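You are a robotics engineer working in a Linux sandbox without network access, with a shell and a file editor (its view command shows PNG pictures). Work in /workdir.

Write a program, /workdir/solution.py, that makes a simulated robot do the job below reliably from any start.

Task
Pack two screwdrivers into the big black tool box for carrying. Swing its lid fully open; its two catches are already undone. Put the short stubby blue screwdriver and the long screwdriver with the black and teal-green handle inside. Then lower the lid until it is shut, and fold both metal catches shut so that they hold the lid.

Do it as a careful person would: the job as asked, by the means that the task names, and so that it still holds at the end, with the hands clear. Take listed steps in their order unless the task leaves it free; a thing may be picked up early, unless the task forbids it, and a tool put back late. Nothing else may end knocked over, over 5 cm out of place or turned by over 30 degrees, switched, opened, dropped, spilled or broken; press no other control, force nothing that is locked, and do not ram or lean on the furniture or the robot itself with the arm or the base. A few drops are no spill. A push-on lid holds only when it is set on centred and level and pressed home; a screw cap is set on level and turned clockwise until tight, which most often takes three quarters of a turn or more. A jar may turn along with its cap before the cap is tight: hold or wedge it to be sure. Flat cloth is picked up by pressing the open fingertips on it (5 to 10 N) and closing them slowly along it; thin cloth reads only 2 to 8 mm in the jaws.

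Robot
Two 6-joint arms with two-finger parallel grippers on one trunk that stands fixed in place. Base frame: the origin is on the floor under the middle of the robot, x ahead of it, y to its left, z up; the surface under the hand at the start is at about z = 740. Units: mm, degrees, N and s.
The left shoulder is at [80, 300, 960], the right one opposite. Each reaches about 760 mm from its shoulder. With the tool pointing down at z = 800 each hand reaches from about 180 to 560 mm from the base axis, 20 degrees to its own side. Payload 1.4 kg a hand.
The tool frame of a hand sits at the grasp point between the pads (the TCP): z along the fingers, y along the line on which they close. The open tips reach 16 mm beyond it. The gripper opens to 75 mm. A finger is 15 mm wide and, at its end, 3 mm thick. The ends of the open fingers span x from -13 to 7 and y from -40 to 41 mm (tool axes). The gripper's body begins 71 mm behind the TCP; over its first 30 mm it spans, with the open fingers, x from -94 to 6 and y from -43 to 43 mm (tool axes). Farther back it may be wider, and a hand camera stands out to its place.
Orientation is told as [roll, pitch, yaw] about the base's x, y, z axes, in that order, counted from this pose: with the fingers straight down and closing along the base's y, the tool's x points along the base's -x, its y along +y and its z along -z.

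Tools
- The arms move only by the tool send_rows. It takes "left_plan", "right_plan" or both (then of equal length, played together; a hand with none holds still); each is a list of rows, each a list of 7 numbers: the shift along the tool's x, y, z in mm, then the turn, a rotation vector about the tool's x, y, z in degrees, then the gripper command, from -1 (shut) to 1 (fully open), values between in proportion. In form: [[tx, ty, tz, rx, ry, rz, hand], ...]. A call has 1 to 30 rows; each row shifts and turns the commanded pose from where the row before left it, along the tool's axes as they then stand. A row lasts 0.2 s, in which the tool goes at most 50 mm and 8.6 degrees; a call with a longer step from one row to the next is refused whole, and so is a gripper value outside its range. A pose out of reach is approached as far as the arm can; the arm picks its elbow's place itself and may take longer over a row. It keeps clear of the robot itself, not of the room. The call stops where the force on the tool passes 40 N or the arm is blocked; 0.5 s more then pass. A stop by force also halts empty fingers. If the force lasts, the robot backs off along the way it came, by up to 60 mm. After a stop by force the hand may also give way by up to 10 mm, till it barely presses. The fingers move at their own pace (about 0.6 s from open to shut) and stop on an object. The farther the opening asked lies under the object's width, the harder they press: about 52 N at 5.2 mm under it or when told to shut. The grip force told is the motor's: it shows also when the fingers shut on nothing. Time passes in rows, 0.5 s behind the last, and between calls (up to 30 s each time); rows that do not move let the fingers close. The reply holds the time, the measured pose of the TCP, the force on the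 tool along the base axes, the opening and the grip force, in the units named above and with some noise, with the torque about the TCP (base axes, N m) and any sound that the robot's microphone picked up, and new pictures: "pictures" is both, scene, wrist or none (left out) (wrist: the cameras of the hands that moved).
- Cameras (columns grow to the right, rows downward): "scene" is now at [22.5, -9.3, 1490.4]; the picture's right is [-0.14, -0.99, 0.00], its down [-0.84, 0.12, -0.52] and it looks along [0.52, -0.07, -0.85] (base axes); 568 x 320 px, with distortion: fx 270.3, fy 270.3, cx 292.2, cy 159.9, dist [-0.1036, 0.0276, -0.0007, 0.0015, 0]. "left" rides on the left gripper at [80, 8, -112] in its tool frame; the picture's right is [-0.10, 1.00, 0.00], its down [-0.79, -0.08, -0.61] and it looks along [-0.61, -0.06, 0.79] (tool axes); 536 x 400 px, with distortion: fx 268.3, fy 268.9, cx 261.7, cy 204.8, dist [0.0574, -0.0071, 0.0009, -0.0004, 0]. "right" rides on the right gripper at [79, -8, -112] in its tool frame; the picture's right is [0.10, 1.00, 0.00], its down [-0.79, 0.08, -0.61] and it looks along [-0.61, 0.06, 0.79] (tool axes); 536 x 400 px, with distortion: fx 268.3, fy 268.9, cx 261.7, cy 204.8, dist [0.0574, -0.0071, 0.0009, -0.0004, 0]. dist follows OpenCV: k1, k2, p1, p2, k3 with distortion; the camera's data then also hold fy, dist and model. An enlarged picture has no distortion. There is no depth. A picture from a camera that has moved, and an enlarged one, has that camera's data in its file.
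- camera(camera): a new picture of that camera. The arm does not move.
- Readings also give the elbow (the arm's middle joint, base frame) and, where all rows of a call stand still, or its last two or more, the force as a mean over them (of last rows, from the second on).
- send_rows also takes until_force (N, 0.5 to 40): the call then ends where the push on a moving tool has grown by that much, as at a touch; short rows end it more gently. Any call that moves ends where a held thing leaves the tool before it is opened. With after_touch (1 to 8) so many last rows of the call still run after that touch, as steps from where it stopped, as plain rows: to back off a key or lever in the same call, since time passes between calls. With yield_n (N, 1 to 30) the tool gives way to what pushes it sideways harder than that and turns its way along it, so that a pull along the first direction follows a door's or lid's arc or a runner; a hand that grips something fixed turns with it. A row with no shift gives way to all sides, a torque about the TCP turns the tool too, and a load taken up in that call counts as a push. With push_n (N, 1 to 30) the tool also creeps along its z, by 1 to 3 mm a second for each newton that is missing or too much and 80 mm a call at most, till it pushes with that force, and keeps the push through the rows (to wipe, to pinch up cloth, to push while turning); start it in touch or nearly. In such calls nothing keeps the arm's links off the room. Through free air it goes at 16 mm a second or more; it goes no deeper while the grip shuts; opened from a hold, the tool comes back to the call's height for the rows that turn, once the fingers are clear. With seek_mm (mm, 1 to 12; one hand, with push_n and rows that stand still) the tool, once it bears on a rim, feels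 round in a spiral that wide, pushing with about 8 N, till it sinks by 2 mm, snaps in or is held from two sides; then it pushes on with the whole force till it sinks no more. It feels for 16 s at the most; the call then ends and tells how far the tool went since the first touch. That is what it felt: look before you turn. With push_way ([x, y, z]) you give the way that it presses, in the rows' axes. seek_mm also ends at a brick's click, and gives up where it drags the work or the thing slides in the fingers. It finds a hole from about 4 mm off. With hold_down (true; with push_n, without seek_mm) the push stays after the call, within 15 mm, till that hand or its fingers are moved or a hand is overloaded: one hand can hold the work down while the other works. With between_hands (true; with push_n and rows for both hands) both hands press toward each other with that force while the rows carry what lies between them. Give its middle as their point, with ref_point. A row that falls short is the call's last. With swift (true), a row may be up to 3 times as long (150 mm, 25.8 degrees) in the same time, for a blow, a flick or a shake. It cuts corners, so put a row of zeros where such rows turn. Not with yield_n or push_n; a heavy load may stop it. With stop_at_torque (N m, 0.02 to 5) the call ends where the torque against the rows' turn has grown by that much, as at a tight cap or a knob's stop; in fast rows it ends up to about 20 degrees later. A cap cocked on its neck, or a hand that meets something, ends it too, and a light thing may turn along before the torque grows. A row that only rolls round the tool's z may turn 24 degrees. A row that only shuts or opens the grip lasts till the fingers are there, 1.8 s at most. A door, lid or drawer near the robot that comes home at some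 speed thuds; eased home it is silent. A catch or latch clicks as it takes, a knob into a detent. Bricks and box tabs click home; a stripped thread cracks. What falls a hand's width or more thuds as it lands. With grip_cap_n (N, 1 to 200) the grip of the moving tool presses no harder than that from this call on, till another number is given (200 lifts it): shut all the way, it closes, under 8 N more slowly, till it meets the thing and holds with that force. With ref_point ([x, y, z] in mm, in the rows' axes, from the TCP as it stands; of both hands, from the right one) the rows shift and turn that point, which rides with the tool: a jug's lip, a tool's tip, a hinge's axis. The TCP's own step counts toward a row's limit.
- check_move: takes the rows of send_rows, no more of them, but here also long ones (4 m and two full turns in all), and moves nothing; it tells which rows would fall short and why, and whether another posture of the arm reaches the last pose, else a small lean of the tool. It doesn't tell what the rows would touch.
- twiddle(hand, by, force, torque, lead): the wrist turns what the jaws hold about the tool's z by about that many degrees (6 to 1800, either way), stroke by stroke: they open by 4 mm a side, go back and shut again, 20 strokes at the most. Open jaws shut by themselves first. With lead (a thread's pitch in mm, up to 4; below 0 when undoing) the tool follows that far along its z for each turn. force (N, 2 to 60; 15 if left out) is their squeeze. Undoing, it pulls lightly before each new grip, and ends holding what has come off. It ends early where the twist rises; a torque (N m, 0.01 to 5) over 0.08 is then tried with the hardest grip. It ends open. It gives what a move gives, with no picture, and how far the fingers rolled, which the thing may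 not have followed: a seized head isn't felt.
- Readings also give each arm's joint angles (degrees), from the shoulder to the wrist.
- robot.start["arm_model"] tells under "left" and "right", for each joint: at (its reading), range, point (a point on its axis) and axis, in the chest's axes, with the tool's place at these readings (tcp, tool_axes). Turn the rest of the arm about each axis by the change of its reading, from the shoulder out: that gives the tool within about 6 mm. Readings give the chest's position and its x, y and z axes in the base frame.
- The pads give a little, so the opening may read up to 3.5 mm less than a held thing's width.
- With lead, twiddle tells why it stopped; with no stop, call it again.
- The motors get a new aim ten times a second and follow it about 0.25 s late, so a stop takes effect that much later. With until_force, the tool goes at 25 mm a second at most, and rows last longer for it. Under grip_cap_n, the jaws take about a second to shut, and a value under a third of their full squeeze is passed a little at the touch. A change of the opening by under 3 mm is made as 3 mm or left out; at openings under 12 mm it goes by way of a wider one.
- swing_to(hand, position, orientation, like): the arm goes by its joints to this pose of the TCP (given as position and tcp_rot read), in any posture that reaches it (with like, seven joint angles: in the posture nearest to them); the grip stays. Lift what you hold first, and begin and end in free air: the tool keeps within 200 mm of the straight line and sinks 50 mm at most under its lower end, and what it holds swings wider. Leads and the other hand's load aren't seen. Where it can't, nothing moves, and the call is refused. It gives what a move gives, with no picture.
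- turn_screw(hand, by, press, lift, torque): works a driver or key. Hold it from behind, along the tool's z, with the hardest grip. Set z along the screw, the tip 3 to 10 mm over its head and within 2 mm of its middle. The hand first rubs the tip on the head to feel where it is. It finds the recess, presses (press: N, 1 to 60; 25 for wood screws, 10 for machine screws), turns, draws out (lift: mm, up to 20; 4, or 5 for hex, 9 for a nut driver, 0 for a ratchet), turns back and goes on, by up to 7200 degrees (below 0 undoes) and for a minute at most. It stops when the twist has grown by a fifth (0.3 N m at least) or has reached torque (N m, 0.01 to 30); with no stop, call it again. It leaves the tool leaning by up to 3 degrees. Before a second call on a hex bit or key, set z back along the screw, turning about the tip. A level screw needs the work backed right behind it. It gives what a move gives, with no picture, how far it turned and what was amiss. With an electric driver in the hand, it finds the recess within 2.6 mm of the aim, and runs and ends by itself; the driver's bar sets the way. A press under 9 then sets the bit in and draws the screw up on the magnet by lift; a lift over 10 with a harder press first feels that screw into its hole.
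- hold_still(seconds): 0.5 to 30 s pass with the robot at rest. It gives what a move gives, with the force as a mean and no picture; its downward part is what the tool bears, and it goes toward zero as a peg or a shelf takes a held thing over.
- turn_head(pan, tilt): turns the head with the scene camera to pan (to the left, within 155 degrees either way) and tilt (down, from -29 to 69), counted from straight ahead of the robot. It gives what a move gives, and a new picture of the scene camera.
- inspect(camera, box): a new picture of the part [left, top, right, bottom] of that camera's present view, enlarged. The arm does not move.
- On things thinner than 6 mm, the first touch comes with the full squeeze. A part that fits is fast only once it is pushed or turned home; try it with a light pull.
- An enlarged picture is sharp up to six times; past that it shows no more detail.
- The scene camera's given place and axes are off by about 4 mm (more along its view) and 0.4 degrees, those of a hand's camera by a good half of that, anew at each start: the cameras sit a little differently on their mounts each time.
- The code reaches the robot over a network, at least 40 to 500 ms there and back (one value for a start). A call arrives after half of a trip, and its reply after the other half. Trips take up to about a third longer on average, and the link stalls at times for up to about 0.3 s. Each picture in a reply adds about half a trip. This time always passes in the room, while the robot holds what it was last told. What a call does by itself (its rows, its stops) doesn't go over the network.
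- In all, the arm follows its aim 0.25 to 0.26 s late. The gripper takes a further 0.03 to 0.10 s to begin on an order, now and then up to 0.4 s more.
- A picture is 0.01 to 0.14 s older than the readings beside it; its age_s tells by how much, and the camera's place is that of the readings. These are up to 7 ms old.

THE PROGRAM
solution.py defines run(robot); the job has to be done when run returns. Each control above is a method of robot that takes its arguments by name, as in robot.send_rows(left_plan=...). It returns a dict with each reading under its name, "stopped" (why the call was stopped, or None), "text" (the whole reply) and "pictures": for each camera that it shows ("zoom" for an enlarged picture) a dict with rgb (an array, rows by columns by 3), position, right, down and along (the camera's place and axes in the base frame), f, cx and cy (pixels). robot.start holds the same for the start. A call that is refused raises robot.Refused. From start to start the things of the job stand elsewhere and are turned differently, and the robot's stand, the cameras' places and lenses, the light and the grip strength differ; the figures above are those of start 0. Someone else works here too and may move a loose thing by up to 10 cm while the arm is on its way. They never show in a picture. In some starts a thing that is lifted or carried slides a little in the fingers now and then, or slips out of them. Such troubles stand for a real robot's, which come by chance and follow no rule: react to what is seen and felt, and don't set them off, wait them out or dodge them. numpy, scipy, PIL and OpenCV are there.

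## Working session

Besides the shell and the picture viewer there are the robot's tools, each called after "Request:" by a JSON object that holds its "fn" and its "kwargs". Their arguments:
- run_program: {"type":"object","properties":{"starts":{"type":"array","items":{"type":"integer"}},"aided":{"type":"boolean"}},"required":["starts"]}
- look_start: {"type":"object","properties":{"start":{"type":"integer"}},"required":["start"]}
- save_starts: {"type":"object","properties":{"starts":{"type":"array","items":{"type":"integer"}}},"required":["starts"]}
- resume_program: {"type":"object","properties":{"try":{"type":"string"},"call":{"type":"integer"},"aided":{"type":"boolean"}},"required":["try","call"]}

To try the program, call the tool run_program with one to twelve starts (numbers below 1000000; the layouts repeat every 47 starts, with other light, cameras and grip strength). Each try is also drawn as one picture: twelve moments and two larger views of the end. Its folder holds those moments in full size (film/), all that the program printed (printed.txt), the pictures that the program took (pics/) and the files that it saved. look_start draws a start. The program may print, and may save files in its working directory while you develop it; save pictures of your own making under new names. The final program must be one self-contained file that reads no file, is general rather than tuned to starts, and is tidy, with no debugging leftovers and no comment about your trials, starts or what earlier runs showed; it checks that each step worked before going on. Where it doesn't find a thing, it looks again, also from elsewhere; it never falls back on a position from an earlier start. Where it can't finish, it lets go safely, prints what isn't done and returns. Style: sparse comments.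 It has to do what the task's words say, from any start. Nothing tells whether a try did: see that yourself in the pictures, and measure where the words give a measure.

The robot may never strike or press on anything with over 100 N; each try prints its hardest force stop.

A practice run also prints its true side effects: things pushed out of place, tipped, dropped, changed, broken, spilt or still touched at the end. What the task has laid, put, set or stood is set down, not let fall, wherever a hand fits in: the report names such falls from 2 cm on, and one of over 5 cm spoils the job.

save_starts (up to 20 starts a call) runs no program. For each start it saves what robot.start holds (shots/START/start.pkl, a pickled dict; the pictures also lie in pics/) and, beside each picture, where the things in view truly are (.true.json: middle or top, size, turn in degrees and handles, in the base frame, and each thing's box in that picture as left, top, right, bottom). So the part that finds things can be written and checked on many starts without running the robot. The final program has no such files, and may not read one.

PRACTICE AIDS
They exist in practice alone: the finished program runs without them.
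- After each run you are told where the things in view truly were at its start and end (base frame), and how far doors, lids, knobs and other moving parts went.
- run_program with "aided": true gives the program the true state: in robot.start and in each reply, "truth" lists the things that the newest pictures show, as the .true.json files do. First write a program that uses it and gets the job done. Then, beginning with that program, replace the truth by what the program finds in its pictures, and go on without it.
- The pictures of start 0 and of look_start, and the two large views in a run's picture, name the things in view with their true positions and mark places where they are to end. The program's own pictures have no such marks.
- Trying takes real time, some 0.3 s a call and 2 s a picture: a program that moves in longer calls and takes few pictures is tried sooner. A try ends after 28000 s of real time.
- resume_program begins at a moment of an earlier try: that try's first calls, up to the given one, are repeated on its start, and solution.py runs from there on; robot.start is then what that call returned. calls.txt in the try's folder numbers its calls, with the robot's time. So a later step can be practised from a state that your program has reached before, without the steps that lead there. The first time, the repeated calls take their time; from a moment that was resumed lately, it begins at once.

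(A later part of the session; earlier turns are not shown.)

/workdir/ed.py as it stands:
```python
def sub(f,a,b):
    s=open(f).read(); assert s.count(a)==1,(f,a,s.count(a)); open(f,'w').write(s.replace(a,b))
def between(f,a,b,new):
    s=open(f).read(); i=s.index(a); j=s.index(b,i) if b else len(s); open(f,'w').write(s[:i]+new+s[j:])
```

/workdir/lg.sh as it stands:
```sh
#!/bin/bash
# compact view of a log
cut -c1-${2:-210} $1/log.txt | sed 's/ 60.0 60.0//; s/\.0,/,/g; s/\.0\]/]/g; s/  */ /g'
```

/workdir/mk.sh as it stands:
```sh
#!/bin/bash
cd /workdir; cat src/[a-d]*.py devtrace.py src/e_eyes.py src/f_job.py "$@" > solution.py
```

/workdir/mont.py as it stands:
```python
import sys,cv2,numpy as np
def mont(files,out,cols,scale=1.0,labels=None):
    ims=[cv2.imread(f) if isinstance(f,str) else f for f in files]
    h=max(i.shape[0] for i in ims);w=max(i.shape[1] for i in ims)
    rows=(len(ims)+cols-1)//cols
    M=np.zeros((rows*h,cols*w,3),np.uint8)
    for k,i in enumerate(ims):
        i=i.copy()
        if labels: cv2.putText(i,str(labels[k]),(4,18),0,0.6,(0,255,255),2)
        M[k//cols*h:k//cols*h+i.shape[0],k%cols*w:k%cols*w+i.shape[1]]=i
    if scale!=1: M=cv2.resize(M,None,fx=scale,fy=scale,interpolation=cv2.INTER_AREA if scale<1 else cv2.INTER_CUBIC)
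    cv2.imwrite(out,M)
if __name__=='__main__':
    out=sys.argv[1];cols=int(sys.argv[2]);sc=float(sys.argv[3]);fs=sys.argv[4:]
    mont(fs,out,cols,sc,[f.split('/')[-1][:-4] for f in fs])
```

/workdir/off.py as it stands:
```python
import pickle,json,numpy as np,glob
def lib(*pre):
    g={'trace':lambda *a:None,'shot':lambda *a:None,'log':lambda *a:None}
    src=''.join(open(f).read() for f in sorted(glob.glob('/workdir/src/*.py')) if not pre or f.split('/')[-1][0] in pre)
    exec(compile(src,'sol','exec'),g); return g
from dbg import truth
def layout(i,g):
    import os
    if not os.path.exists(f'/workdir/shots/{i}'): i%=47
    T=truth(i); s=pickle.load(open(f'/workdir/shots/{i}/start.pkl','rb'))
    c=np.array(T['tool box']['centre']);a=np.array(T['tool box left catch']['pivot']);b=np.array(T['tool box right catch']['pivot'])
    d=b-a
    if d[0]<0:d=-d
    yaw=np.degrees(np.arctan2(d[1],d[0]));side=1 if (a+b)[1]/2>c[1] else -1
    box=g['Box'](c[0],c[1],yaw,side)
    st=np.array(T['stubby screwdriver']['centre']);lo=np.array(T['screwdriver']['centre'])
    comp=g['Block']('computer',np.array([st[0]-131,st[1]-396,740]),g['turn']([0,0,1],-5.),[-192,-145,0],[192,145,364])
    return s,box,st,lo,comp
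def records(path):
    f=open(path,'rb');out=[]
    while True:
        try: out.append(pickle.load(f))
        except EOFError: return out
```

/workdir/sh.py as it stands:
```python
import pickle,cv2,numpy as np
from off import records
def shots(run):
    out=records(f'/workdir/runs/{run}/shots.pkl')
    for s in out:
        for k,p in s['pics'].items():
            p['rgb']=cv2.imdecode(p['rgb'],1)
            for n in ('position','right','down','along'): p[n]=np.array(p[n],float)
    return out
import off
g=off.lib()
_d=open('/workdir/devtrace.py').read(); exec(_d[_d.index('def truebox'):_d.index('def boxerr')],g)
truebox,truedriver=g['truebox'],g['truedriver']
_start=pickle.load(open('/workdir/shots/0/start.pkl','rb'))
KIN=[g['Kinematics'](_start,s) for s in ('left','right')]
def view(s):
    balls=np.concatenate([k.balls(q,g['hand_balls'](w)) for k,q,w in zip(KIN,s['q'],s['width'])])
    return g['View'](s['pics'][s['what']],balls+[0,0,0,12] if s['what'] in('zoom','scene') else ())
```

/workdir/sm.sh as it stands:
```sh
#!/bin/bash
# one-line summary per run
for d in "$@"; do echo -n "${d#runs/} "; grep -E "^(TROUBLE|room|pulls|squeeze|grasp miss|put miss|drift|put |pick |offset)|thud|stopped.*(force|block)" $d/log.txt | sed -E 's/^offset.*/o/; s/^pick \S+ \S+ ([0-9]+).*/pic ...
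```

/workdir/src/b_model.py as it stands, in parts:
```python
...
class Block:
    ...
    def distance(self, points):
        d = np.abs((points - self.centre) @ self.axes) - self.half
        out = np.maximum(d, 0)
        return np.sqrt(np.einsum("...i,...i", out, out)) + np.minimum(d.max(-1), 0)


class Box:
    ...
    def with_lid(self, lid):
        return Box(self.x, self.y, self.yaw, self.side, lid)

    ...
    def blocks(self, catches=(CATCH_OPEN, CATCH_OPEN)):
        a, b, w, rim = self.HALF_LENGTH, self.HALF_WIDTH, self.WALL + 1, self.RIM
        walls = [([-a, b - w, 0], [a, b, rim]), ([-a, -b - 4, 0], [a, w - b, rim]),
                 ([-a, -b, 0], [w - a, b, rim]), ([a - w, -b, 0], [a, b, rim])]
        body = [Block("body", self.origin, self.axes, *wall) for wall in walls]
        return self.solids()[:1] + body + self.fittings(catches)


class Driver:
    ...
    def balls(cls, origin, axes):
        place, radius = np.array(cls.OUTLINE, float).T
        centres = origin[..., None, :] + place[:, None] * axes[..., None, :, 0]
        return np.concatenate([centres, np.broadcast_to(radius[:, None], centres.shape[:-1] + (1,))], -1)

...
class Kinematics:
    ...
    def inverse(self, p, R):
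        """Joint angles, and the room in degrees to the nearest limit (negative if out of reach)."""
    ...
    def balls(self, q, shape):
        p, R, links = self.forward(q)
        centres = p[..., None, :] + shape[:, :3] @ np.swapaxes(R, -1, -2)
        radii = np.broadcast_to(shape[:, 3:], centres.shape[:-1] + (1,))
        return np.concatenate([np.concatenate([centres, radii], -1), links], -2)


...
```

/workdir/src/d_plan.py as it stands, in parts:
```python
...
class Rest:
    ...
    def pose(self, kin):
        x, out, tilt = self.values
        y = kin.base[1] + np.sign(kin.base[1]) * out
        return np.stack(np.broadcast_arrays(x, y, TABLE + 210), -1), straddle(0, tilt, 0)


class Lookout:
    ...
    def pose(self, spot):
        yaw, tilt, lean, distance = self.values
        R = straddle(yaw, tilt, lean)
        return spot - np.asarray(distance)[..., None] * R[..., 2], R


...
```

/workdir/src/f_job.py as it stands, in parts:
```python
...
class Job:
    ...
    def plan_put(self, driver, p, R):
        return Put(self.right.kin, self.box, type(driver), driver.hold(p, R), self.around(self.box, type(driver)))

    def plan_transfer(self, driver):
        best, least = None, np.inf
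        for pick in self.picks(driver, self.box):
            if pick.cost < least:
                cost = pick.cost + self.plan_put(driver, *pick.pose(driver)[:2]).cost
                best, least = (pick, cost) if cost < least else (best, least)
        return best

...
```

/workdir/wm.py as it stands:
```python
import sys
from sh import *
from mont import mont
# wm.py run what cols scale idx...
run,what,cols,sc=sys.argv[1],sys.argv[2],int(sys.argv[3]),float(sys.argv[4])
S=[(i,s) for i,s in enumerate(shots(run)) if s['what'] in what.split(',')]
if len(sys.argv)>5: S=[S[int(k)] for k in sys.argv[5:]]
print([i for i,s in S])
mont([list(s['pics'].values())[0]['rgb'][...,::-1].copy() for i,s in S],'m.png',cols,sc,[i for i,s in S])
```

```bash
sort -n /tmp/a.txt /tmp/b.txt
```

```text
0 | -1 | [629.  80.] | x644 tilt 37 grasp 0.0 pick 0.0 put 2.4 | x456 tilt 28 grasp 0.0 pick 0.0 put 5.0 | 29.7s
1 | -1 | [576.  88.] | x594 tilt 37 grasp 0.0 pick 0.1 put 0.1 | x406 tilt 37 grasp 0.0 pick 0.0 put 2.2 | 27.9s
2 | -1 | [621. 107.] | x644 tilt 37 grasp 0.0 pick 2.0 put 11.0 | x456 tilt 37 grasp 0.0 pick 0.0 put 12.0 | 24.7s
3 | 1 | [688.  71.] | x594 tilt 18 grasp 0.0 pick 4.0 put 24.0 | x406 tilt 37 grasp -36.0 pick 0.0 put 29.7 | 31.9s
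4 | 1 | [631.  40.] | x644 tilt 37 grasp 0.0 pick 17.0 put 14.4 | x456 tilt 28 grasp -36.0 pick 0.0 put 15.6 | 36.9s
5 | 1 | [547.  84.] | x544 tilt 18 grasp 0.0 pick 2.4 put 4.1 | x356 tilt 37 grasp 0.0 pick 0.0 put 4.9 | 34.8s
6 | -1 | [528.  82.] | x544 tilt 37 grasp 0.0 pick 0.0 put 0.0 | x356 tilt 28 grasp 0.0 pick 0.0 put 0.2 | 21.3s
7 | 1 | [560.  77.] | x544 tilt 18 grasp 0.0 pick 3.6 put 1.3 | x356 tilt 37 grasp 0.0 pick 0.0 put 2.2 | 26.3s
8 | -1 | [636.  33.] | x644 tilt 37 grasp 0.0 pick 0.0 put 0.7 | x456 tilt 28 grasp 0.0 pick 0.0 put 3.6 | 29.2s
9 | 1 | [684.  14.] | x644 tilt 28 grasp 0.0 pick 7.4 put 3.5 | x456 tilt 37 grasp 0.0 pick 0.0 put 11.7 | 30.4s
10 | 1 | [640.  95.] | x644 tilt 37 grasp 0.0 pick 12.4 put 24.4 | x456 tilt 37 grasp -36.0 pick 0.0 put 24.5 | 38.9s
11 | 1 | [651.  81.] | x594 tilt 18 grasp 0.0 pick 3.5 put 8.8 | x406 tilt 28 grasp -36.0 pick 0.0 put 21.2 | 34.6s
12 | -1 | [623.  31.] | x644 tilt 37 grasp 0.0 pick 0.5 put 0.1 | x456 tilt 37 grasp 0.0 pick 0.0 put 1.9 | 27.2s
13 | 1 | [583.  71.] | x494 tilt 37 grasp 0.0 pick 0.9 put 9.9 | x306 tilt 0 grasp -36.0 pick 2.1 put 18.0 | 26.7s
14 | -1 | [603.  24.] | x594 tilt 37 grasp 0.0 pick 1.2 put 0.0 | x406 tilt 37 grasp 0.0 pick 0.0 put 1.1 | 22.0s
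15 | 1 | [520.  77.] | x494 tilt 9 grasp 0.0 pick 4.2 put 11.5 | x306 tilt 37 grasp 32.0 pick 7.0 put 25.6 | 26.2s
16 | 1 | [631. 123.] | x594 tilt 37 grasp 0.0 pick 5.6 put 22.6 | x406 tilt 37 grasp -36.0 pick 0.0 put 25.3 | 35.7s
17 | 1 | [600.  -6.] | x594 tilt 18 grasp 0.0 pick 12.8 put 4.3 | x406 tilt 37 grasp 0.0 pick 0.0 put 6.0 | 39.0s
18 | -1 | [591.  47.] | x594 tilt 28 grasp 0.0 pick 0.4 put 0.2 | x406 tilt 37 grasp 0.0 pick 0.0 put 0.6 | 19.0s
19 | 1 | [570.  58.] | x594 tilt 37 grasp 0.0 pick 8.4 put 8.5 | x406 tilt 18 grasp -36.0 pick 0.0 put 10.7 | 34.2s
20 | -1 | [578.  61.] | x594 tilt 37 grasp 0.0 pick 0.0 put 0.0 | x406 tilt 37 grasp 0.0 pick 0.0 put 0.9 | 22.5s
21 | -1 | [576.   9.] | x594 tilt 37 grasp 0.0 pick 0.0 put 0.0 | x406 tilt 37 grasp 0.0 pick 0.0 put 0.2 | 21.3s
22 | -1 | [547. 137.] | x544 tilt 37 grasp 0.0 pick 0.0 put 0.3 | x356 tilt 37 grasp 0.0 pick 0.0 put 3.3 | 24.1s
23 | -1 | [631. -16.] | x644 tilt 37 grasp 0.0 pick 0.4 put 0.0 | x456 tilt 37 grasp 0.0 pick 0.0 put 1.1 | 21.6s
24 | 1 | [549.  -2.] | x544 tilt 9 grasp 0.0 pick 9.3 put 1.8 | x356 tilt 37 grasp 0.0 pick 0.0 put 1.6 | 26.0s
25 | -1 | [542.  84.] | x544 tilt 37 grasp 0.0 pick 0.0 put 0.0 | x356 tilt 28 grasp 0.0 pick 0.0 put 0.5 | 17.9s
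26 | -1 | [542.  85.] | x544 tilt 37 grasp 0.0 pick 0.3 put 0.0 | x356 tilt 37 grasp 0.0 pick 0.0 put 0.3 | 15.1s
27 | 1 | [595.  67.] | x594 tilt 37 grasp 0.0 pick 50.9 put 4.4 | x406 tilt 37 grasp 0.0 pick 0.0 put 9.0 | 30.9s
28 | -1 | [576.  52.] | x594 tilt 37 grasp 0.0 pick 0.0 put 0.0 | x406 tilt 37 grasp 0.0 pick 0.0 put 0.5 | 18.9s
29 | -1 | [592. 100.] | x544 tilt 28 grasp 0.0 pick 0.0 put 0.9 | x356 tilt 28 grasp 0.0 pick 0.0 put 3.7 | 23.8s
30 | 1 | [629.  36.] | x644 tilt 37 grasp 0.0 pick 2.8 put 0.8 | x456 tilt 37 grasp 0.0 pick 0.0 put 5.2 | 29.1s
31 | 1 | [613.   1.] | x644 tilt 28 grasp 0.0 pick 9.4 put 0.2 | x456 tilt 37 grasp 0.0 pick 0.0 put 0.5 | 21.1s
32 | 1 | [603. 101.] | x594 tilt 18 grasp 0.0 pick 10.6 put 23.4 | x406 tilt 37 grasp -36.0 pick 0.0 put 25.6 | 36.5s
33 | -1 | [540.  79.] | x544 tilt 37 grasp 0.0 pick 0.5 put 0.0 | x356 tilt 28 grasp 0.0 pick 0.0 put 0.4 | 16.2s
34 | -1 | [561. 128.] | x594 tilt 37 grasp 0.0 pick 0.0 put 0.2 | x406 tilt 37 grasp 0.0 pick 0.0 put 2.6 | 24.8s
35 | 1 | [586.  66.] | x594 tilt 37 grasp 0.0 pick 54.6 put 7.7 | x406 tilt 37 grasp 0.0 pick 0.0 put 8.7 | 35.0s
36 | -1 | [628.  82.] | x544 tilt 28 grasp 0.0 pick 1.2 put 1.3 | x356 tilt 28 grasp 0.0 pick 0.0 put 5.3 | 29.3s
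37 | -1 | [570. 126.] | x544 tilt 37 grasp 0.0 pick 0.0 put 2.0 | x356 tilt 28 grasp 0.0 pick 0.0 put 4.8 | 25.3s
38 | -1 | [640.  36.] | x644 tilt 37 grasp 0.0 pick 0.1 put 1.2 | x456 tilt 37 grasp 0.0 pick 0.0 put 3.9 | 24.0s
39 | -1 | [545. 149.] | x544 tilt 28 grasp 0.0 pick 0.0 put 1.3 | x356 tilt 28 grasp 0.0 pick 0.0 put 4.5 | 24.0s
40 | -1 | [589.  27.] | x544 tilt 9 grasp 0.0 pick 1.1 put 0.6 | x356 tilt 37 grasp 0.0 pick 0.0 put 0.3 | 17.0s
41 | -1 | [575.  51.] | x594 tilt 37 grasp 0.0 pick 0.0 put 0.0 | x406 tilt 37 grasp 0.0 pick 0.0 put 0.4 | 21.4s
42 | 1 | [595.  55.] | x594 tilt 9 grasp 0.0 pick 10.7 put 15.5 | x406 tilt 28 grasp -36.0 pick 0.0 put 19.9 | 43.0s
43 | 1 | [521.  50.] | x544 tilt 18 grasp 0.0 pick 8.3 put 0.3 | x356 tilt 28 grasp 0.0 pick 0.0 put 0.0 | 17.2s
```

```bash
cd /workdir && sleep 45; python - <<'EOF'
from ed import *
sub('src/f_job.py','if pick.cost < least:','if pick.cost + 2 < least:')
EOF
./mk.sh; sort -n /tmp/a.txt /tmp/b.txt | tail -3
```

```text
44 | -1 | [587.  58.] | x594 tilt 37 grasp 0.0 pick 0.0 put 0.1 | x406 tilt 37 grasp 0.0 pick 0.0 put 1.1 | 21.7s
45 | -1 | [599. 112.] | x594 tilt 28 grasp 0.0 pick 4.3 put 0.7 | x406 tilt 28 grasp 0.0 pick 0.0 put 4.3 | 28.4s
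46 | 1 | [537.  35.] | x544 tilt 0 grasp 0.0 pick 12.8 put 1.5 | x356 tilt 28 grasp 0.0 pick 0.0 put 0.3 | 18.8s
```

Request:
{"fn": "run_program", "kwargs": {"starts": [105,106,107,109], "aided": true}}

```text
start 105: the program ran to its end; ended at 347 s after 125 calls; force stops 0; side effects: none; picture: runs/034_start105/film.png
truly, at the start (base frame, mm): tool box lid middle [651.0, 86.0, 896.0], turned to -0.0 degrees (shut 0.0, open 105.0); stubby screwdriver middle [610.0, -140.0, 755.0], turned 90.0 degrees; tool box middle [651.0, 81.0, 801.0], turned -175.0 degrees; screwdriver middle [476.0, -227.0, 756.0], turned 94.0 degrees; tool box left catch middle [750.0, 216.0, 835.0], turned to 60.0 degrees (shut 0.0, open 60.0); tool box right catch middle [531.0, 199.0, 835.0], turned to 60.0 degrees (shut 0.0, open 60.0); dusting brush middle [405.0, 320.0, 748.0], turned -178.0 degrees; washer bag middle [448.0, -310.0, 748.0]; washer middle [440.0, -275.0, 741.0], turned 90.0 degrees; washer middle [451.0, -287.0, 741.0], turned 90.0 degrees; sponge middle [370.0, 420.0, 756.0]; fan connector middle [502.0, -335.0, 743.0], turned 173.0 degrees; fan lead middle [533.0, -272.0, 742.0]; warranty leaflet middle [385.0, -151.0, 740.0], its own corners [[431.0, -213.0, 740.0], [428.0, -88.0, 740.0], [338.0, -90.0, 740.0], [341.0, -215.0, 741.0]], 100% lying open; computer middle [479.0, -536.0, 922.0], turned 85.0 degrees; case fan rotor middle [592.0, -307.0, 753.0], turned to -0.0 degrees (shut 0.0, open 360.0)
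truly, at the end (base frame, mm): tool box lid middle [651.0, 85.0, 896.0], turned to -0.0 degrees (shut 0.0, open 105.0); tool box middle [651.0, 80.0, 801.0], turned -175.0 degrees; tool box left catch middle [752.0, 198.0, 854.0], turned to 0.0 degrees (shut 0.0, open 60.0); tool box right catch middle [533.0, 180.0, 854.0], turned to 0.0 degrees (shut 0.0, open 60.0); central radiator screw middle [460.0, -408.0, 989.0], turned to 720.0 degrees (shut 720.0, open 0.0); dusting brush middle [405.0, 320.0, 748.0], turned -178.0 degrees; sponge middle [370.0, 420.0, 756.0]; washer bag middle [448.0, -310.0, 748.0]; warranty leaflet middle [384.0, -151.0, 740.0], its own corners [[431.0, -213.0, 740.0], [428.0, -88.0, 741.0], [338.0, -90.0, 740.0], [341.0, -215.0, 740.0]], 100% lying open; supply switch middle [321.0, -524.0, 800.0], turned to -10.0 degrees (shut -10.0, open 10.0); computer middle [479.0, -536.0, 922.0], turned 85.0 degrees; spray bottle middle [375.0, 575.0, 875.0], turned 110.0 degrees; fan connector middle [502.0, -335.0, 743.0], turned 173.0 degrees; fan lead middle [533.0, -272.0, 742.0]; dock cord middle [524.0, 487.0, 746.0]; drive dock middle [606.0, 350.0, 773.0], turned 90.0 degrees
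truly, parts that move: tool box lid turns from 0 (shut) to 105 (open) degrees: -0 at the start, -0 to 105 on the way, -0 at the end; tool box left catch turns from 0 (shut) to 60 (open) degrees: 60 at the start, -0 to 60 on the way, 0 at the end; tool box right catch turns from 0 (shut) to 60 (open) degrees: 60 at the start, 0 to 60 on the way, 0 at the end; case fan rotor turns from 0 (shut) to 360 (open) degrees: -0 at the start, -0 to -0 on the way, -0 at the end; central radiator screw turns from 720 (shut) to 0 (open) degrees: 720 at the start, 720 to 720 on the way, 720 at the end; speed dial turns from 0 (shut) to 270 (open) degrees: 0 at the start, 0 to 0 on the way, 0 at the end; dock switch turns from -10 (shut) to 10 (open) degrees: -10 at the start, -10 to -10 on the way, -10 at the end; spray bottle trigger turns from 0 (shut) to 20 (open) degrees: -0 at the start, -0 to -0 on the way, -0 at the end
Both screwdrivers are in the box, its lid is shut and both catches have clicked.

start 106: the program ran to its end; ended at 339 s after 130 calls; force stops 0; side effects: none; picture: runs/034_start106/film.png
truly, at the start (base frame, mm): tool box lid middle [623.0, 26.0, 896.0], turned to -0.0 degrees (shut 0.0, open 105.0); stubby screwdriver middle [660.0, -140.0, 755.0], turned 90.0 degrees; tool box middle [623.0, 31.0, 801.0], turned 2.0 degrees; screwdriver middle [526.0, -227.0, 756.0], turned 94.0 degrees; tool box left catch middle [516.0, -99.0, 835.0], turned to 60.0 degrees (shut 0.0, open 60.0); tool box right catch middle [736.0, -93.0, 835.0], turned to 60.0 degrees (shut 0.0, open 60.0); dusting brush middle [455.0, 320.0, 748.0], turned -178.0 degrees; washer bag middle [498.0, -310.0, 748.0]; washer middle [490.0, -275.0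, 741.0], turned 90.0 degrees; washer middle [501.0, -287.0, 741.0], turned 90.0 degrees; sponge middle [420.0, 420.0, 756.0]; fan connector middle [552.0, -335.0, 743.0], turned 173.0 degrees; warranty leaflet middle [435.0, -151.0, 740.0], its own corners [[481.0, -213.0, 740.0], [478.0, -88.0, 740.0], [388.0, -90.0, 740.0], [391.0, -215.0, 741.0]], 100% lying open; fan lead middle [583.0, -272.0, 742.0]; computer middle [529.0, -536.0, 922.0], turned 85.0 degrees; case fan rotor middle [642.0, -307.0, 753.0], turned to -0.0 degrees (shut 0.0, open 360.0)
truly, at the end (base frame, mm): tool box lid middle [624.0, 28.0, 896.0], turned to -0.0 degrees (shut 0.0, open 105.0); tool box middle [624.0, 33.0, 801.0], turned 2.0 degrees; tool box left catch middle [517.0, -79.0, 854.0], turned to 0.0 degrees (shut 0.0, open 60.0); tool box right catch middle [737.0, -73.0, 854.0], turned to 0.0 degrees (shut 0.0, open 60.0); central radiator screw middle [510.0, -408.0, 989.0], turned to 720.0 degrees (shut 720.0, open 0.0); sponge middle [420.0, 420.0, 756.0]; dusting brush middle [455.0, 320.0, 748.0], turned -178.0 degrees; warranty leaflet middle [435.0, -164.0, 740.0], its own corners [[481.0, -225.0, 740.0], [479.0, -100.0, 741.0], [389.0, -102.0, 740.0], [391.0, -227.0, 740.0]], 100% lying open; washer middle [490.0, -275.0, 741.0], turned 90.0 degrees; washer bag middle [498.0, -310.0, 748.0]; supply switch middle [371.0, -524.0, 800.0], turned to -10.0 degrees (shut -10.0, open 10.0); spray bottle middle [425.0, 575.0, 875.0], turned 110.0 degrees; computer middle [529.0, -536.0, 922.0], turned 85.0 degrees; fan connector middle [552.0, -335.0, 743.0], turned 173.0 degrees; fan lead middle [583.0, -272.0, 742.0]; dock cord middle [574.0, 487.0, 746.0]
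truly, parts that move: tool box lid turns from 0 (shut) to 105 (open) degrees: -0 at the start, -0 to 105 on the way, -0 at the end; tool box left catch turns from 0 (shut) to 60 (open) degrees: 60 at the start, 0 to 60 on the way, 0 at the end; tool box right catch turns from 0 (shut) to 60 (open) degrees: 60 at the start, -0 to 60 on the way, 0 at the end; case fan rotor turns from 0 (shut) to 360 (open) degrees: -0 at the start, -0 to -0 on the way, -0 at the end; supply switch turns from -10 (shut) to 10 (open) degrees: -10 at the start, -10 to -10 on the way, -10 at the end; speed dial turns from 0 (shut) to 270 (open) degrees: 0 at the start, 0 to 0 on the way, 0 at the end; tester switch turns from -10 (shut) to 10 (open) degrees: -10 at the start, -10 to -10 on the way, -10 at the end; central radiator screw turns from 720 (shut) to 0 (open) degrees: 720 at the start, 720 to 720 on the way, 720 at the end
Both screwdrivers are in the box, its lid is shut and both catches have clicked.

start 107: the program ran to its end; ended at 379 s after 121 calls; force stops 0; side effects: none; picture: runs/034_start107/film.png
truly, at the start (base frame, mm): tool box lid middle [583.0, 76.0, 896.0], turned to -0.0 degrees (shut 0.0, open 105.0); stubby screwdriver middle [510.0, -140.0, 755.0], turned 90.0 degrees; tool box middle [583.0, 71.0, 801.0], turned 180.0 degrees; screwdriver middle [376.0, -227.0, 756.0], turned 94.0 degrees; tool box left catch middle [694.0, 197.0, 835.0], turned to 60.0 degrees (shut 0.0, open 60.0); tool box right catch middle [474.0, 199.0, 835.0], turned to 60.0 degrees (shut 0.0, open 60.0); washer bag middle [348.0, -310.0, 748.0]; fan connector middle [402.0, -335.0, 743.0], turned 173.0 degrees; fan lead middle [433.0, -272.0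, 742.0]; washer middle [351.0, -287.0, 741.0], turned 90.0 degrees; washer middle [340.0, -275.0, 741.0], turned 90.0 degrees; case fan rotor middle [492.0, -307.0, 753.0], turned to -0.0 degrees (shut 0.0, open 360.0); case fan middle [492.0, -307.0, 752.0], turned 118.0 degrees; drive dock middle [506.0, 350.0, 773.0], turned 90.0 degrees; dusting brush middle [305.0, 320.0, 748.0], turned -178.0 degrees; sponge middle [270.0, 420.0, 756.0]
truly, at the end (base frame, mm): tool box lid middle [583.0, 68.0, 896.0], turned to -0.0 degrees (shut 0.0, open 105.0); tool box middle [583.0, 63.0, 801.0], turned -180.0 degrees; tool box left catch middle [692.0, 173.0, 854.0], turned to 0.0 degrees (shut 0.0, open 60.0); tool box right catch middle [472.0, 172.0, 854.0], turned to 0.0 degrees (shut 0.0, open 60.0); central radiator screw middle [360.0, -408.0, 989.0], turned to 720.0 degrees (shut 720.0, open 0.0); dusting brush middle [305.0, 320.0, 748.0], turned -178.0 degrees; washer bag middle [349.0, -310.0, 744.0]; washer middle [340.0, -275.0, 741.0], turned 90.0 degrees; washer middle [351.0, -287.0, 741.0], turned 90.0 degrees; spray bottle trigger middle [288.0, 541.0, 965.0], turned to -0.0 degrees (shut 0.0, open 20.0); sponge middle [270.0, 420.0, 756.0]; fan connector middle [402.0, -335.0, 743.0], turned 173.0 degrees; computer middle [379.0, -536.0, 922.0], turned 85.0 degrees; fan lead middle [433.0, -272.0, 742.0]; warranty leaflet middle [284.0, -151.0, 740.0], its own corners [[331.0, -213.0, 740.0], [328.0, -88.0, 741.0], [238.0, -90.0, 740.0], [241.0, -215.0, 740.0]], 100% lying open; memory module middle [371.0, -553.0, 869.0], turned 85.0 degrees
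truly, parts that move: tool box lid turns from 0 (shut) to 105 (open) degrees: -0 at the start, -0 to 105 on the way, -0 at the end; tool box left catch turns from 0 (shut) to 60 (open) degrees: 60 at the start, 0 to 60 on the way, 0 at the end; tool box right catch turns from 0 (shut) to 60 (open) degrees: 60 at the start, -0 to 60 on the way, 0 at the end; case fan rotor turns from 0 (shut) to 360 (open) degrees: -0 at the start, -0 to -0 on the way, -0 at the end; dock switch turns from -10 (shut) to 10 (open) degrees: -10 at the start, -10 to -10 on the way, -10 at the end; central radiator screw turns from 720 (shut) to 0 (open) degrees: 720 at the start, 720 to 720 on the way, 720 at the end; speed dial turns from 0 (shut) to 270 (open) degrees: 0 at the start, 0 to 0 on the way, 0 at the end; tester switch turns from -10 (shut) to 10 (open) degrees: -10 at the start, -10 to -10 on the way, -10 at the end
Both screwdrivers are in the box, its lid is shut and both catches have clicked.

start 109: the program ran to its end; ended at 272 s after 110 calls; force stops 0; side effects: none; picture: runs/034_start109/film.png
truly, at the start (base frame, mm): tool box lid middle [520.0, 82.0, 896.0], turned to -0.0 degrees (shut 0.0, open 105.0); stubby screwdriver middle [510.0, -140.0, 755.0], turned 90.0 degrees; tool box middle [520.0, 77.0, 801.0], turned 176.0 degrees; screwdriver middle [376.0, -227.0, 756.0], turned 94.0 degrees; tool box left catch middle [639.0, 196.0, 835.0], turned to 60.0 degrees (shut 0.0, open 60.0); tool box right catch middle [419.0, 211.0, 835.0], turned to 60.0 degrees (shut 0.0, open 60.0); washer bag middle [348.0, -310.0, 748.0]; fan connector middle [402.0, -335.0, 743.0], turned 173.0 degrees; fan lead middle [433.0, -272.0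, 742.0]; washer middle [351.0, -287.0, 741.0], turned 90.0 degrees; washer middle [340.0, -275.0, 741.0], turned 90.0 degrees; case fan rotor middle [492.0, -307.0, 753.0], turned to -0.0 degrees (shut 0.0, open 360.0); drive dock middle [506.0, 350.0, 773.0], turned 90.0 degrees; case fan middle [492.0, -307.0, 752.0], turned 118.0 degrees; dusting brush middle [305.0, 320.0, 748.0], turned -178.0 degrees; sponge middle [270.0, 420.0, 756.0]
truly, at the end (base frame, mm): tool box lid middle [508.0, -84.0, 959.0], turned to 105.0 degrees (shut 0.0, open 105.0); stubby screwdriver middle [525.0, -126.0, 755.0], turned 99.0 degrees; tool box middle [517.0, 76.0, 801.0], turned 177.0 degrees; screwdriver middle [376.0, -227.0, 756.0], turned 94.0 degrees; tool box left catch middle [634.0, 196.0, 835.0], turned to 60.0 degrees (shut 0.0, open 60.0); tool box right catch middle [415.0, 209.0, 835.0], turned to 60.0 degrees (shut 0.0, open 60.0); central radiator screw middle [360.0, -408.0, 989.0], turned to 720.0 degrees (shut 720.0, open 0.0); front radiator screw middle [472.0, -418.0, 989.0], turned to 720.0 degrees (shut 720.0, open 0.0); dusting brush middle [305.0, 320.0, 748.0], turned -178.0 degrees; washer bag middle [348.0, -310.0, 748.0]; spray bottle trigger middle [288.0, 541.0, 965.0], turned to -0.0 degrees (shut 0.0, open 20.0); washer middle [340.0, -275.0, 741.0], turned 90.0 degrees; washer middle [351.0, -287.0, 741.0], turned 90.0 degrees; sponge middle [270.0, 420.0, 756.0]; computer middle [379.0, -536.0, 922.0], turned 85.0 degrees; fan connector middle [402.0, -335.0, 743.0], turned 173.0 degrees
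truly, parts that move: tool box lid turns from 0 (shut) to 105 (open) degrees: -0 at the start, -0 to 105 on the way, 105 at the end; tool box left catch turns from 0 (shut) to 60 (open) degrees: 60 at the start, 60 to 60 on the way, 60 at the end; tool box right catch turns from 0 (shut) to 60 (open) degrees: 60 at the start, 60 to 60 on the way, 60 at the end; case fan rotor turns from 0 (shut) to 360 (open) degrees: -0 at the start, -0 to -0 on the way, -0 at the end; dock switch turns from -10 (shut) to 10 (open) degrees: -10 at the start, -10 to -10 on the way, -10 at the end; central radiator screw turns from 720 (shut) to 0 (open) degrees: 720 at the start, 720 to 720 on the way, 720 at the end; speed dial turns from 0 (shut) to 270 (open) degrees: 0 at the start, 0 to 0 on the way, 0 at the end; spray bottle trigger turns from 0 (shut) to 20 (open) degrees: -0 at the start, -0 to -0 on the way, -0 at the end
Hitch: the stubby screwdriver does not get down to the ground.
Hitch: the stubby screwdriver does not get down to the ground.
Hitch: the stubby screwdriver does not get down to the ground.
Hitch: the stubby screwdriver does not get down to the ground.
Hitch: the stubby screwdriver does not get down to the ground.
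Hitch: the stubby screwdriver does not get down to the ground.
Hitch: the stubby screwdriver does not get down to the ground.
Hitch: the stubby screwdriver does not get down to the ground.
Not done: packing the stubby screwdriver; packing the long screwdriver; shutting the lid; folding the near catch; folding the far catch; leaving the box in its place; drawing the hands back.
```

```bash
cd /workdir && ./sm.sh runs/034*; ./lg.sh runs/034_start109 190 | sed -n '/^pick/,$p' | head -34
```

```text
034_start105 o o pick4 gz-3 put11 pz-0 pick0 gz-6 put28 pz8 o s65:1 s65:2 drift [ 0 -1 0 ] 
034_start106 o o pick0 gz0 put0 pz-4 pick1 gz3 put4 pz-3 o s65:1 s65:2 drift [-8 -4 0 ] 
034_start107 o pick1 gz-2 put9 pz-0 pick9 gz5 put11 pz-2 o THUD289 s65:1 s65:2 drift [ 1 -8 0 ] 
034_start109 o pick4 gz-1 put12 pz33 <stubby does not get down to the ground> put14 pz37 <stubby does not get down to the ground> put14 pz23 <stubby does not get down to the ground> put13 pz36 <stubby does not get down to the ground> put13 pz34 <stubby does not get down to the ground> put13 pz48 <stubby does not get down to the ground> put16 pz33 <stubby does not get down to the ground> put12 pz36 <stubby does not get down to the ground> pz4 
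pick stubby screwdriver 4.4 37 0.0 [ 2.5 16.4 0. ]
 r t81.7 p[ 454 -170 944] lag[ 0 1 -2] F[ 1 1 -1] w53.5 box [520, 75] 176.0 105.0 
 r t87.1 p[ 442 -156 812] lag[-3 0 -6] F[ 0 -1 -3] w53.5 box [520, 75] 176.0 105.0 stub[ 510 -140 755]90/90 scre[ 376 -227 756]94/89 
 fit stub [ 486.4 -137.4 752.8] 175.4 62 62 63 26
 fit stub [ 483.5 -138.1 754.3] 0.2 64 73 -8 38
 fit stub [ 484.3 -137.8 754.1] -0.3 64 74 -10 37
sighted [ 483.5 -138.1 754.3] 0 ERR [-10.5 1.9 -0.7] 0.2
 r t89.8 p[ 468 -145 781] lag[-3 -2 3] F[-3 -2 1] w53.5 box [520, 75] 176.0 105.0 stub[ 510 -140 755]90/90 scre[ 376 -227 756]94/89 
 r t92.1 p[ 483 -138 758] lag[-2 -1 4] F[-4 -2 3] w53.5 box [520, 75] 176.0 105.0 stub[ 510 -140 755]90/90 scre[ 376 -227 756]94/89 
 r t93.0 p[ 484 -139 758] lag[0 0 0] F[1 1 0] w53.5 box [520, 75] 176.0 105.0 stub[ 510 -140 755]90/90 scre[ 376 -227 756]94/89 
 r t95.3 p[ 484 -138 759] lag[1 0 1] F[ 1 -1 0] w31.0 box [520, 75] 176.0 105.0 stub[ 512 -137 756]96/90 scre[ 376 -227 756]94/89 
grasp miss [ 0.7 0.2 -1.1]
 r t97.7 p[ 443 -155 818] lag[ 0 1 -4] F[ 3 2 -1] w31.0 box [520, 75] 176.0 105.0 stub[ 470 -153 813]96/91 scre[ 376 -227 756]94/89 
 seen box [501.5 70.2] -3.5 103.4 50 [50, 48, 48] ERR [-18.5 -4.8] 0.2 -1.6
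put 12.6 [ -3.1 -17.7 -15.5 -154.6 21.9 0. ]
 r t108.7 p[ 488 11 1073] lag[-1 -2 -1] F[ 1 -1 -1] w29.5 box [520, 75] 176.0 105.0 stub[ 519 13 1068]96/77 
 r t113.5 p[350 103 911] lag[0 0 2] F[0 0 1] w29.4 box [520, 75] 176.0 105.0 stub[375 96 895]90/106 
 seen box [497.8 73.2] -3.3 104.5 43 [42, 43, 43] ERR [-22.2 -1.8] 0.3 -0.5
 r t117.6 p[350 108 807] lag[ 6 5 13] F[ 0 -2 2] w29.4 box [520, 75] 176.0 105.0 stub[377 99 792]89/105 
 r t120.8 p[350 111 801] lag[ 6 9 52] F[-5 -9 15] w29.4 box [520, 75] 176.0 105.0 stub[378 103 788]90/106 
put miss [ 3.2 5.9 33.9]
 r t124.1 p[347 104 911] lag[-1 -2 2] F[ -6 -12 -4] w29.4 box [520, 75] 176.0 105.0 stub[372 96 895]90/106 
TROUBLE the stubby screwdriver does not get down to the ground
 seen box [498. 72.7] -3.2 104.4 46 [4, 23, 27, 46, 44, 44] ERR [-22. -2.3] 0.4 -0.6
 seen box [498. 72.2] -3.3 104.3 46 [46, 44, 44] ERR [-22. -2.8] 0.4 -0.7
put 14.5 [ -18.9 -21. -6.5 -144.4 44.2 16.8]
 r t130.5 p[340 124 911] lag[ 0 -2 -8] F[3 6 1] w29.4 box [520, 75] 176.0 105.0 stub[363 112 892]71/108 
 r t131.6 p[342 127 916] lag[ -1 -3 -12] F[ 0 0 -2] w29.4 box [520, 75] 176.0 105.0 stub[365 115 896]71/108 
 seen box [497.5 72.9] -3.4 104.5 43 [43, 41, 41] ERR [-22.5 -2.1] 0.3 -0.5
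 r t135.8 p[360 128 810] lag[ 6 6 13] F[1 0 4] w29.2 box [520, 76] 177.0 105.0 stub[384 114 793]71/107 
 r t138.7 p[360 129 808] lag[ 4 6 56] F[-2 -1 18] w29.2 box [520, 76] 177.0 105.0 stub[383 116 793]72/107 
put miss [ 1.2 3.3 37.6]
 r t142.0 p[341 127 914] lag[0 0 1] F[-1 -2 -1] w29.2 box [520, 76] 177.0 105.0 stub[364 115 896]71/108 
TROUBLE the stubby screwdriver does not get down to the ground
```

```bash
cd /workdir && python wm.py 034_start109 right 3 0.8 1 2 3 4 5 6
```

```text
[7, 12, 13, 16, 20, 24]
```

View /workdir/m.png

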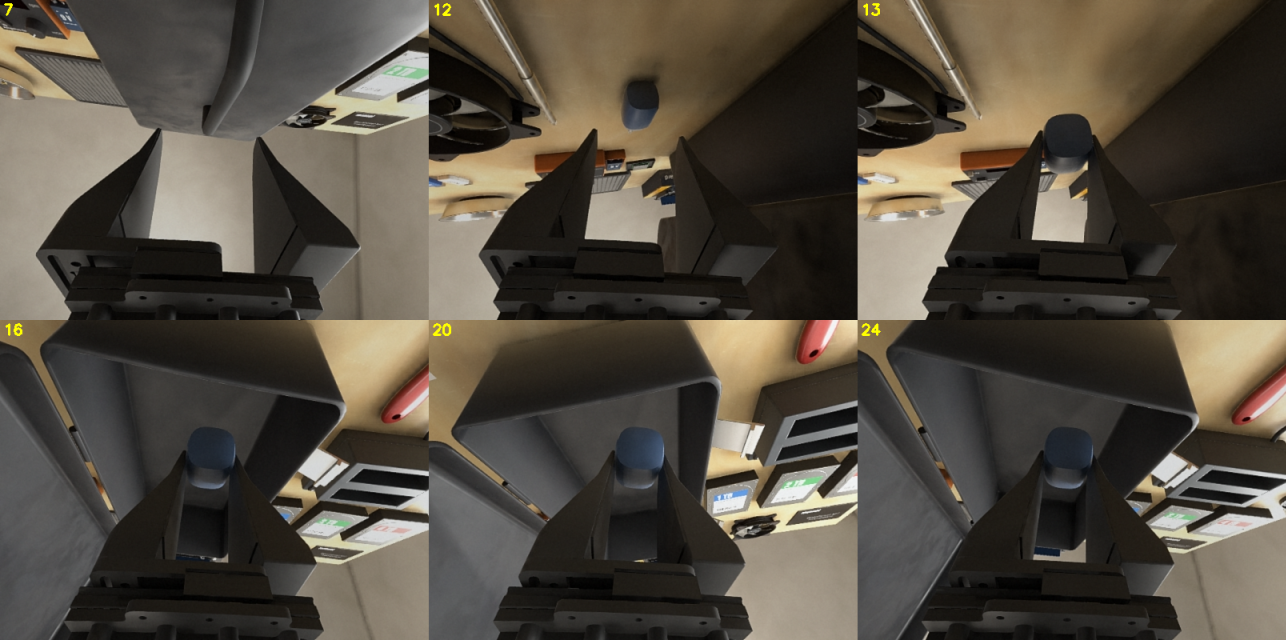

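```bash
cd /workdir && cat > q8.py <<'EOF'
import sys,time
from off import *
g=lib(); np.set_printoptions(precision=0,suppress=True,linewidth=200)
class Rb: pass
for i in map(int,sys.argv[1:]):
    s,box,st,lo,comp=layout(i,g)
    rb=Rb(); rb.start=s; job=g['Job'](rb); kin=job.right.kin
    job.wall=g['Block']('wall',np.zeros(3),np.eye(3),[230,-1000,0],[1300,st[1]-242,1130])
    job.box=box.with_lid(105.)
    D={g['Stubby']:g['Stubby'](st-[16,0,0],np.eye(3)),g['Long']:g['Long'](lo-70*g['heading'](4.),g['turn'](g['UP'],4.))}
    job.drivers=D
    for k,d in D.items():
        pk=job.plan_transfer(d); pt=job.plan_put(d,*pk.pose(d)[:2])
        p,R,hov,_=pt.pose(job.box); q,room=kin.inverse(np.array([p+t*(hov-p) for t in (0,.3,.65,1)]),np.array([R]*4))
        B=kin.balls(q,g['hand_balls'](42)); o=[]
        for n,b in zip(['lid','front','back','near','far'],job.box.blocks()):
            dd=b.distance(B[...,:3])-B[...,3]; a=np.unravel_index(dd.argmin(),dd.shape); o.append(f"{n} {dd.min():.0f}@{a[0]},{a[1]}")
        print(i,k.NAME[:4],pk.tilt,pk.grasp,f"{pk.cost:.0f} {pt.cost:.0f}",pt.values,'room',room,*o,flush=True)
EOF
export OMP_NUM_THREADS=1; python q8.py 3 4 10 11 13 > /tmp/a.txt & python q8.py 15 16 19 32 42 > /tmp/b.txt; wait; cat /tmp/a.txt /tmp/b.txt; python -c "
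from off import *
g=lib('a','b'); print(list(enumerate(g['hand_balls'](42).astype(int).tolist()))[32:])"
```

```text
3 stub 18 0.0 4 24 [   5.   23.  -12. -126.  -20.   37.] room [13. 14. 13.  9.] lid 22@0,30 front 69@0,25 back 16@0,30 near -2@0,34 far 294@0,30
3 long 37 -36.0 0 30 [  3.   4.  16. -94.  16.  23.] room [15. 16. 14.  9.] lid 18@0,57 front 51@0,25 back 28@0,54 near -4@0,47 far 288@0,30
4 stub 37 0.0 17 14 [ -24.  -24.   -0. -137.   55.   18.] room [17. 16. 12.  5.] lid 15@0,60 front 15@0,1 back 41@0,41 near 7@0,48 far 255@0,31
4 long 28 -36.0 0 16 [  -3.   -4.   12. -108.    1.    6.] room [26. 23. 17.  9.] lid 20@0,60 front 54@0,25 back 25@0,30 near 4@0,47 far 277@0,31
10 stub 37 0.0 12 24 [  -9.    6.  -15. -127.    5.   15.] room [21. 20. 16. 10.] lid 41@0,30 front 45@0,25 back 34@0,30 near -2@0,44 far 293@0,31
10 long 37 -36.0 0 24 [ -0.   1.   5. -99. -16.  13.] room [21. 20. 16.  9.] lid 27@0,30 front 64@0,25 back 20@0,30 near -2@0,47 far 292@0,30
11 stub 18 0.0 3 9 [ -58.  -25.   17. -104.   54.   32.] room [9. 9. 8. 7.] lid 17@0,60 front 12@0,51 back 18@0,46 near 11@1,24 far 254@0,31
11 long 28 -36.0 0 21 [  -1.   -3.   11. -107.  -18.   10.] room [19. 17. 12.  5.] lid 16@0,41 front 73@0,25 back 8@0,30 near 3@0,47 far 277@0,31
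13 stub 37 0.0 1 10 [ -17.  -26.   12. -143.   43.   15.] room [22. 20. 15.  8.] lid 18@0,61 front 25@0,25 back 41@0,41 near 10@0,48 far 255@0,31
13 long 0 -36.0 2 18 [ -32.    3.   19. -114.   34.    6.] room [22. 20. 15.  7.] lid 14@0,61 front 16@0,1 back 42@0,41 near 3@0,48 far 255@0,31
15 stub 9 0.0 4 12 [   2.   13.  -11. -147.   26.    3.] room [29. 25. 18.  9.] lid 20@0,61 front 22@0,25 back 64@0,30 near 5@0,32 far 280@0,31
15 long 37 32.0 7 26 [ 28.   4. -45. -53. -34.  12.] room [19. 19. 16. 11.] lid 5@0,62 front 5@0,31 back 6@1,51 near 5@1,51 far 196@0,2
16 stub 37 0.0 6 23 [ -31.  -29.   18. -120.   57.   34.] room [ 8. 10.  9.  6.] lid 12@0,59 front 11@0,51 back 26@0,41 near 5@0,49 far 251@0,31
16 long 37 -36.0 0 25 [   0.   -0.    9. -100.    0.   13.] room [21. 20. 16.  9.] lid 34@0,57 front 54@0,25 back 28@0,30 near -2@0,47 far 292@0,30
19 stub 37 0.0 8 9 [ -14.  -23.   -4. -145.   56.   10.] room [25. 22. 17.  8.] lid 18@0,61 front 11@0,25 back 57@0,41 near 9@0,48 far 258@0,31
19 long 18 -36.0 0 11 [ -24.   -5.   16. -106.   28.    9.] room [26. 23. 17.  9.] lid 17@0,61 front 21@0,25 back 41@0,30 near 7@0,32 far 256@0,31
32 stub 18 0.0 11 23 [   8.   21.  -23. -125.  -10.   34.] room [23. 22. 19. 13.] lid 26@0,60 front 57@0,25 back 28@0,30 near -1@0,47 far 294@0,30
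32 long 37 -36.0 0 26 [  1.   2.   2. -97. -22.  21.] room [21. 20. 16. 10.] lid 19@0,60 front 69@0,31 back 19@1,24 near -2@0,47 far 291@0,30
42 stub 9 0.0 11 16 [  14.   11.  -22. -143.   -8.   15.] room [23. 21. 15.  7.] lid 15@0,60 front 55@0,25 back 32@0,30 near 4@0,47 far 280@0,30
42 long 28 -36.0 0 20 [ -11.   -3.   15. -104.   22.   12.] room [23. 20. 15.  7.] lid 18@0,60 front 29@0,25 back 41@0,30 near 1@0,47 far 273@0,31
[(32, [-8, -31, -86, 16]), (33, [-8, 0, -86, 16]), (34, [-8, 31, -86, 16]), (35, [-32, -31, -86, 16]), (36, [-32, 0, -86, 16]), (37, [-32, 31, -86, 16]), (38, [-56, -31, -86, 16]), (39, [-56, 0, -86, 16]), (40, [-56, 31, -86, 16]), (41, [-80, -31, -86, 16]), (42, [-80, 0, -86, 16]), (43, [-80, 31, -86, 16]), (44, [-44, 0, -115, 31]), (45, [-44, 0, -140, 31]), (46, [-82, 0, -110, 19]), (47, [0, 0, -123, 12]), (48, [20, 0, -123, 12]), (49, [40, 0, -123, 12]), (50, [60, 0, -123, 12]), (51, [86, 0, -121, 24])]
```

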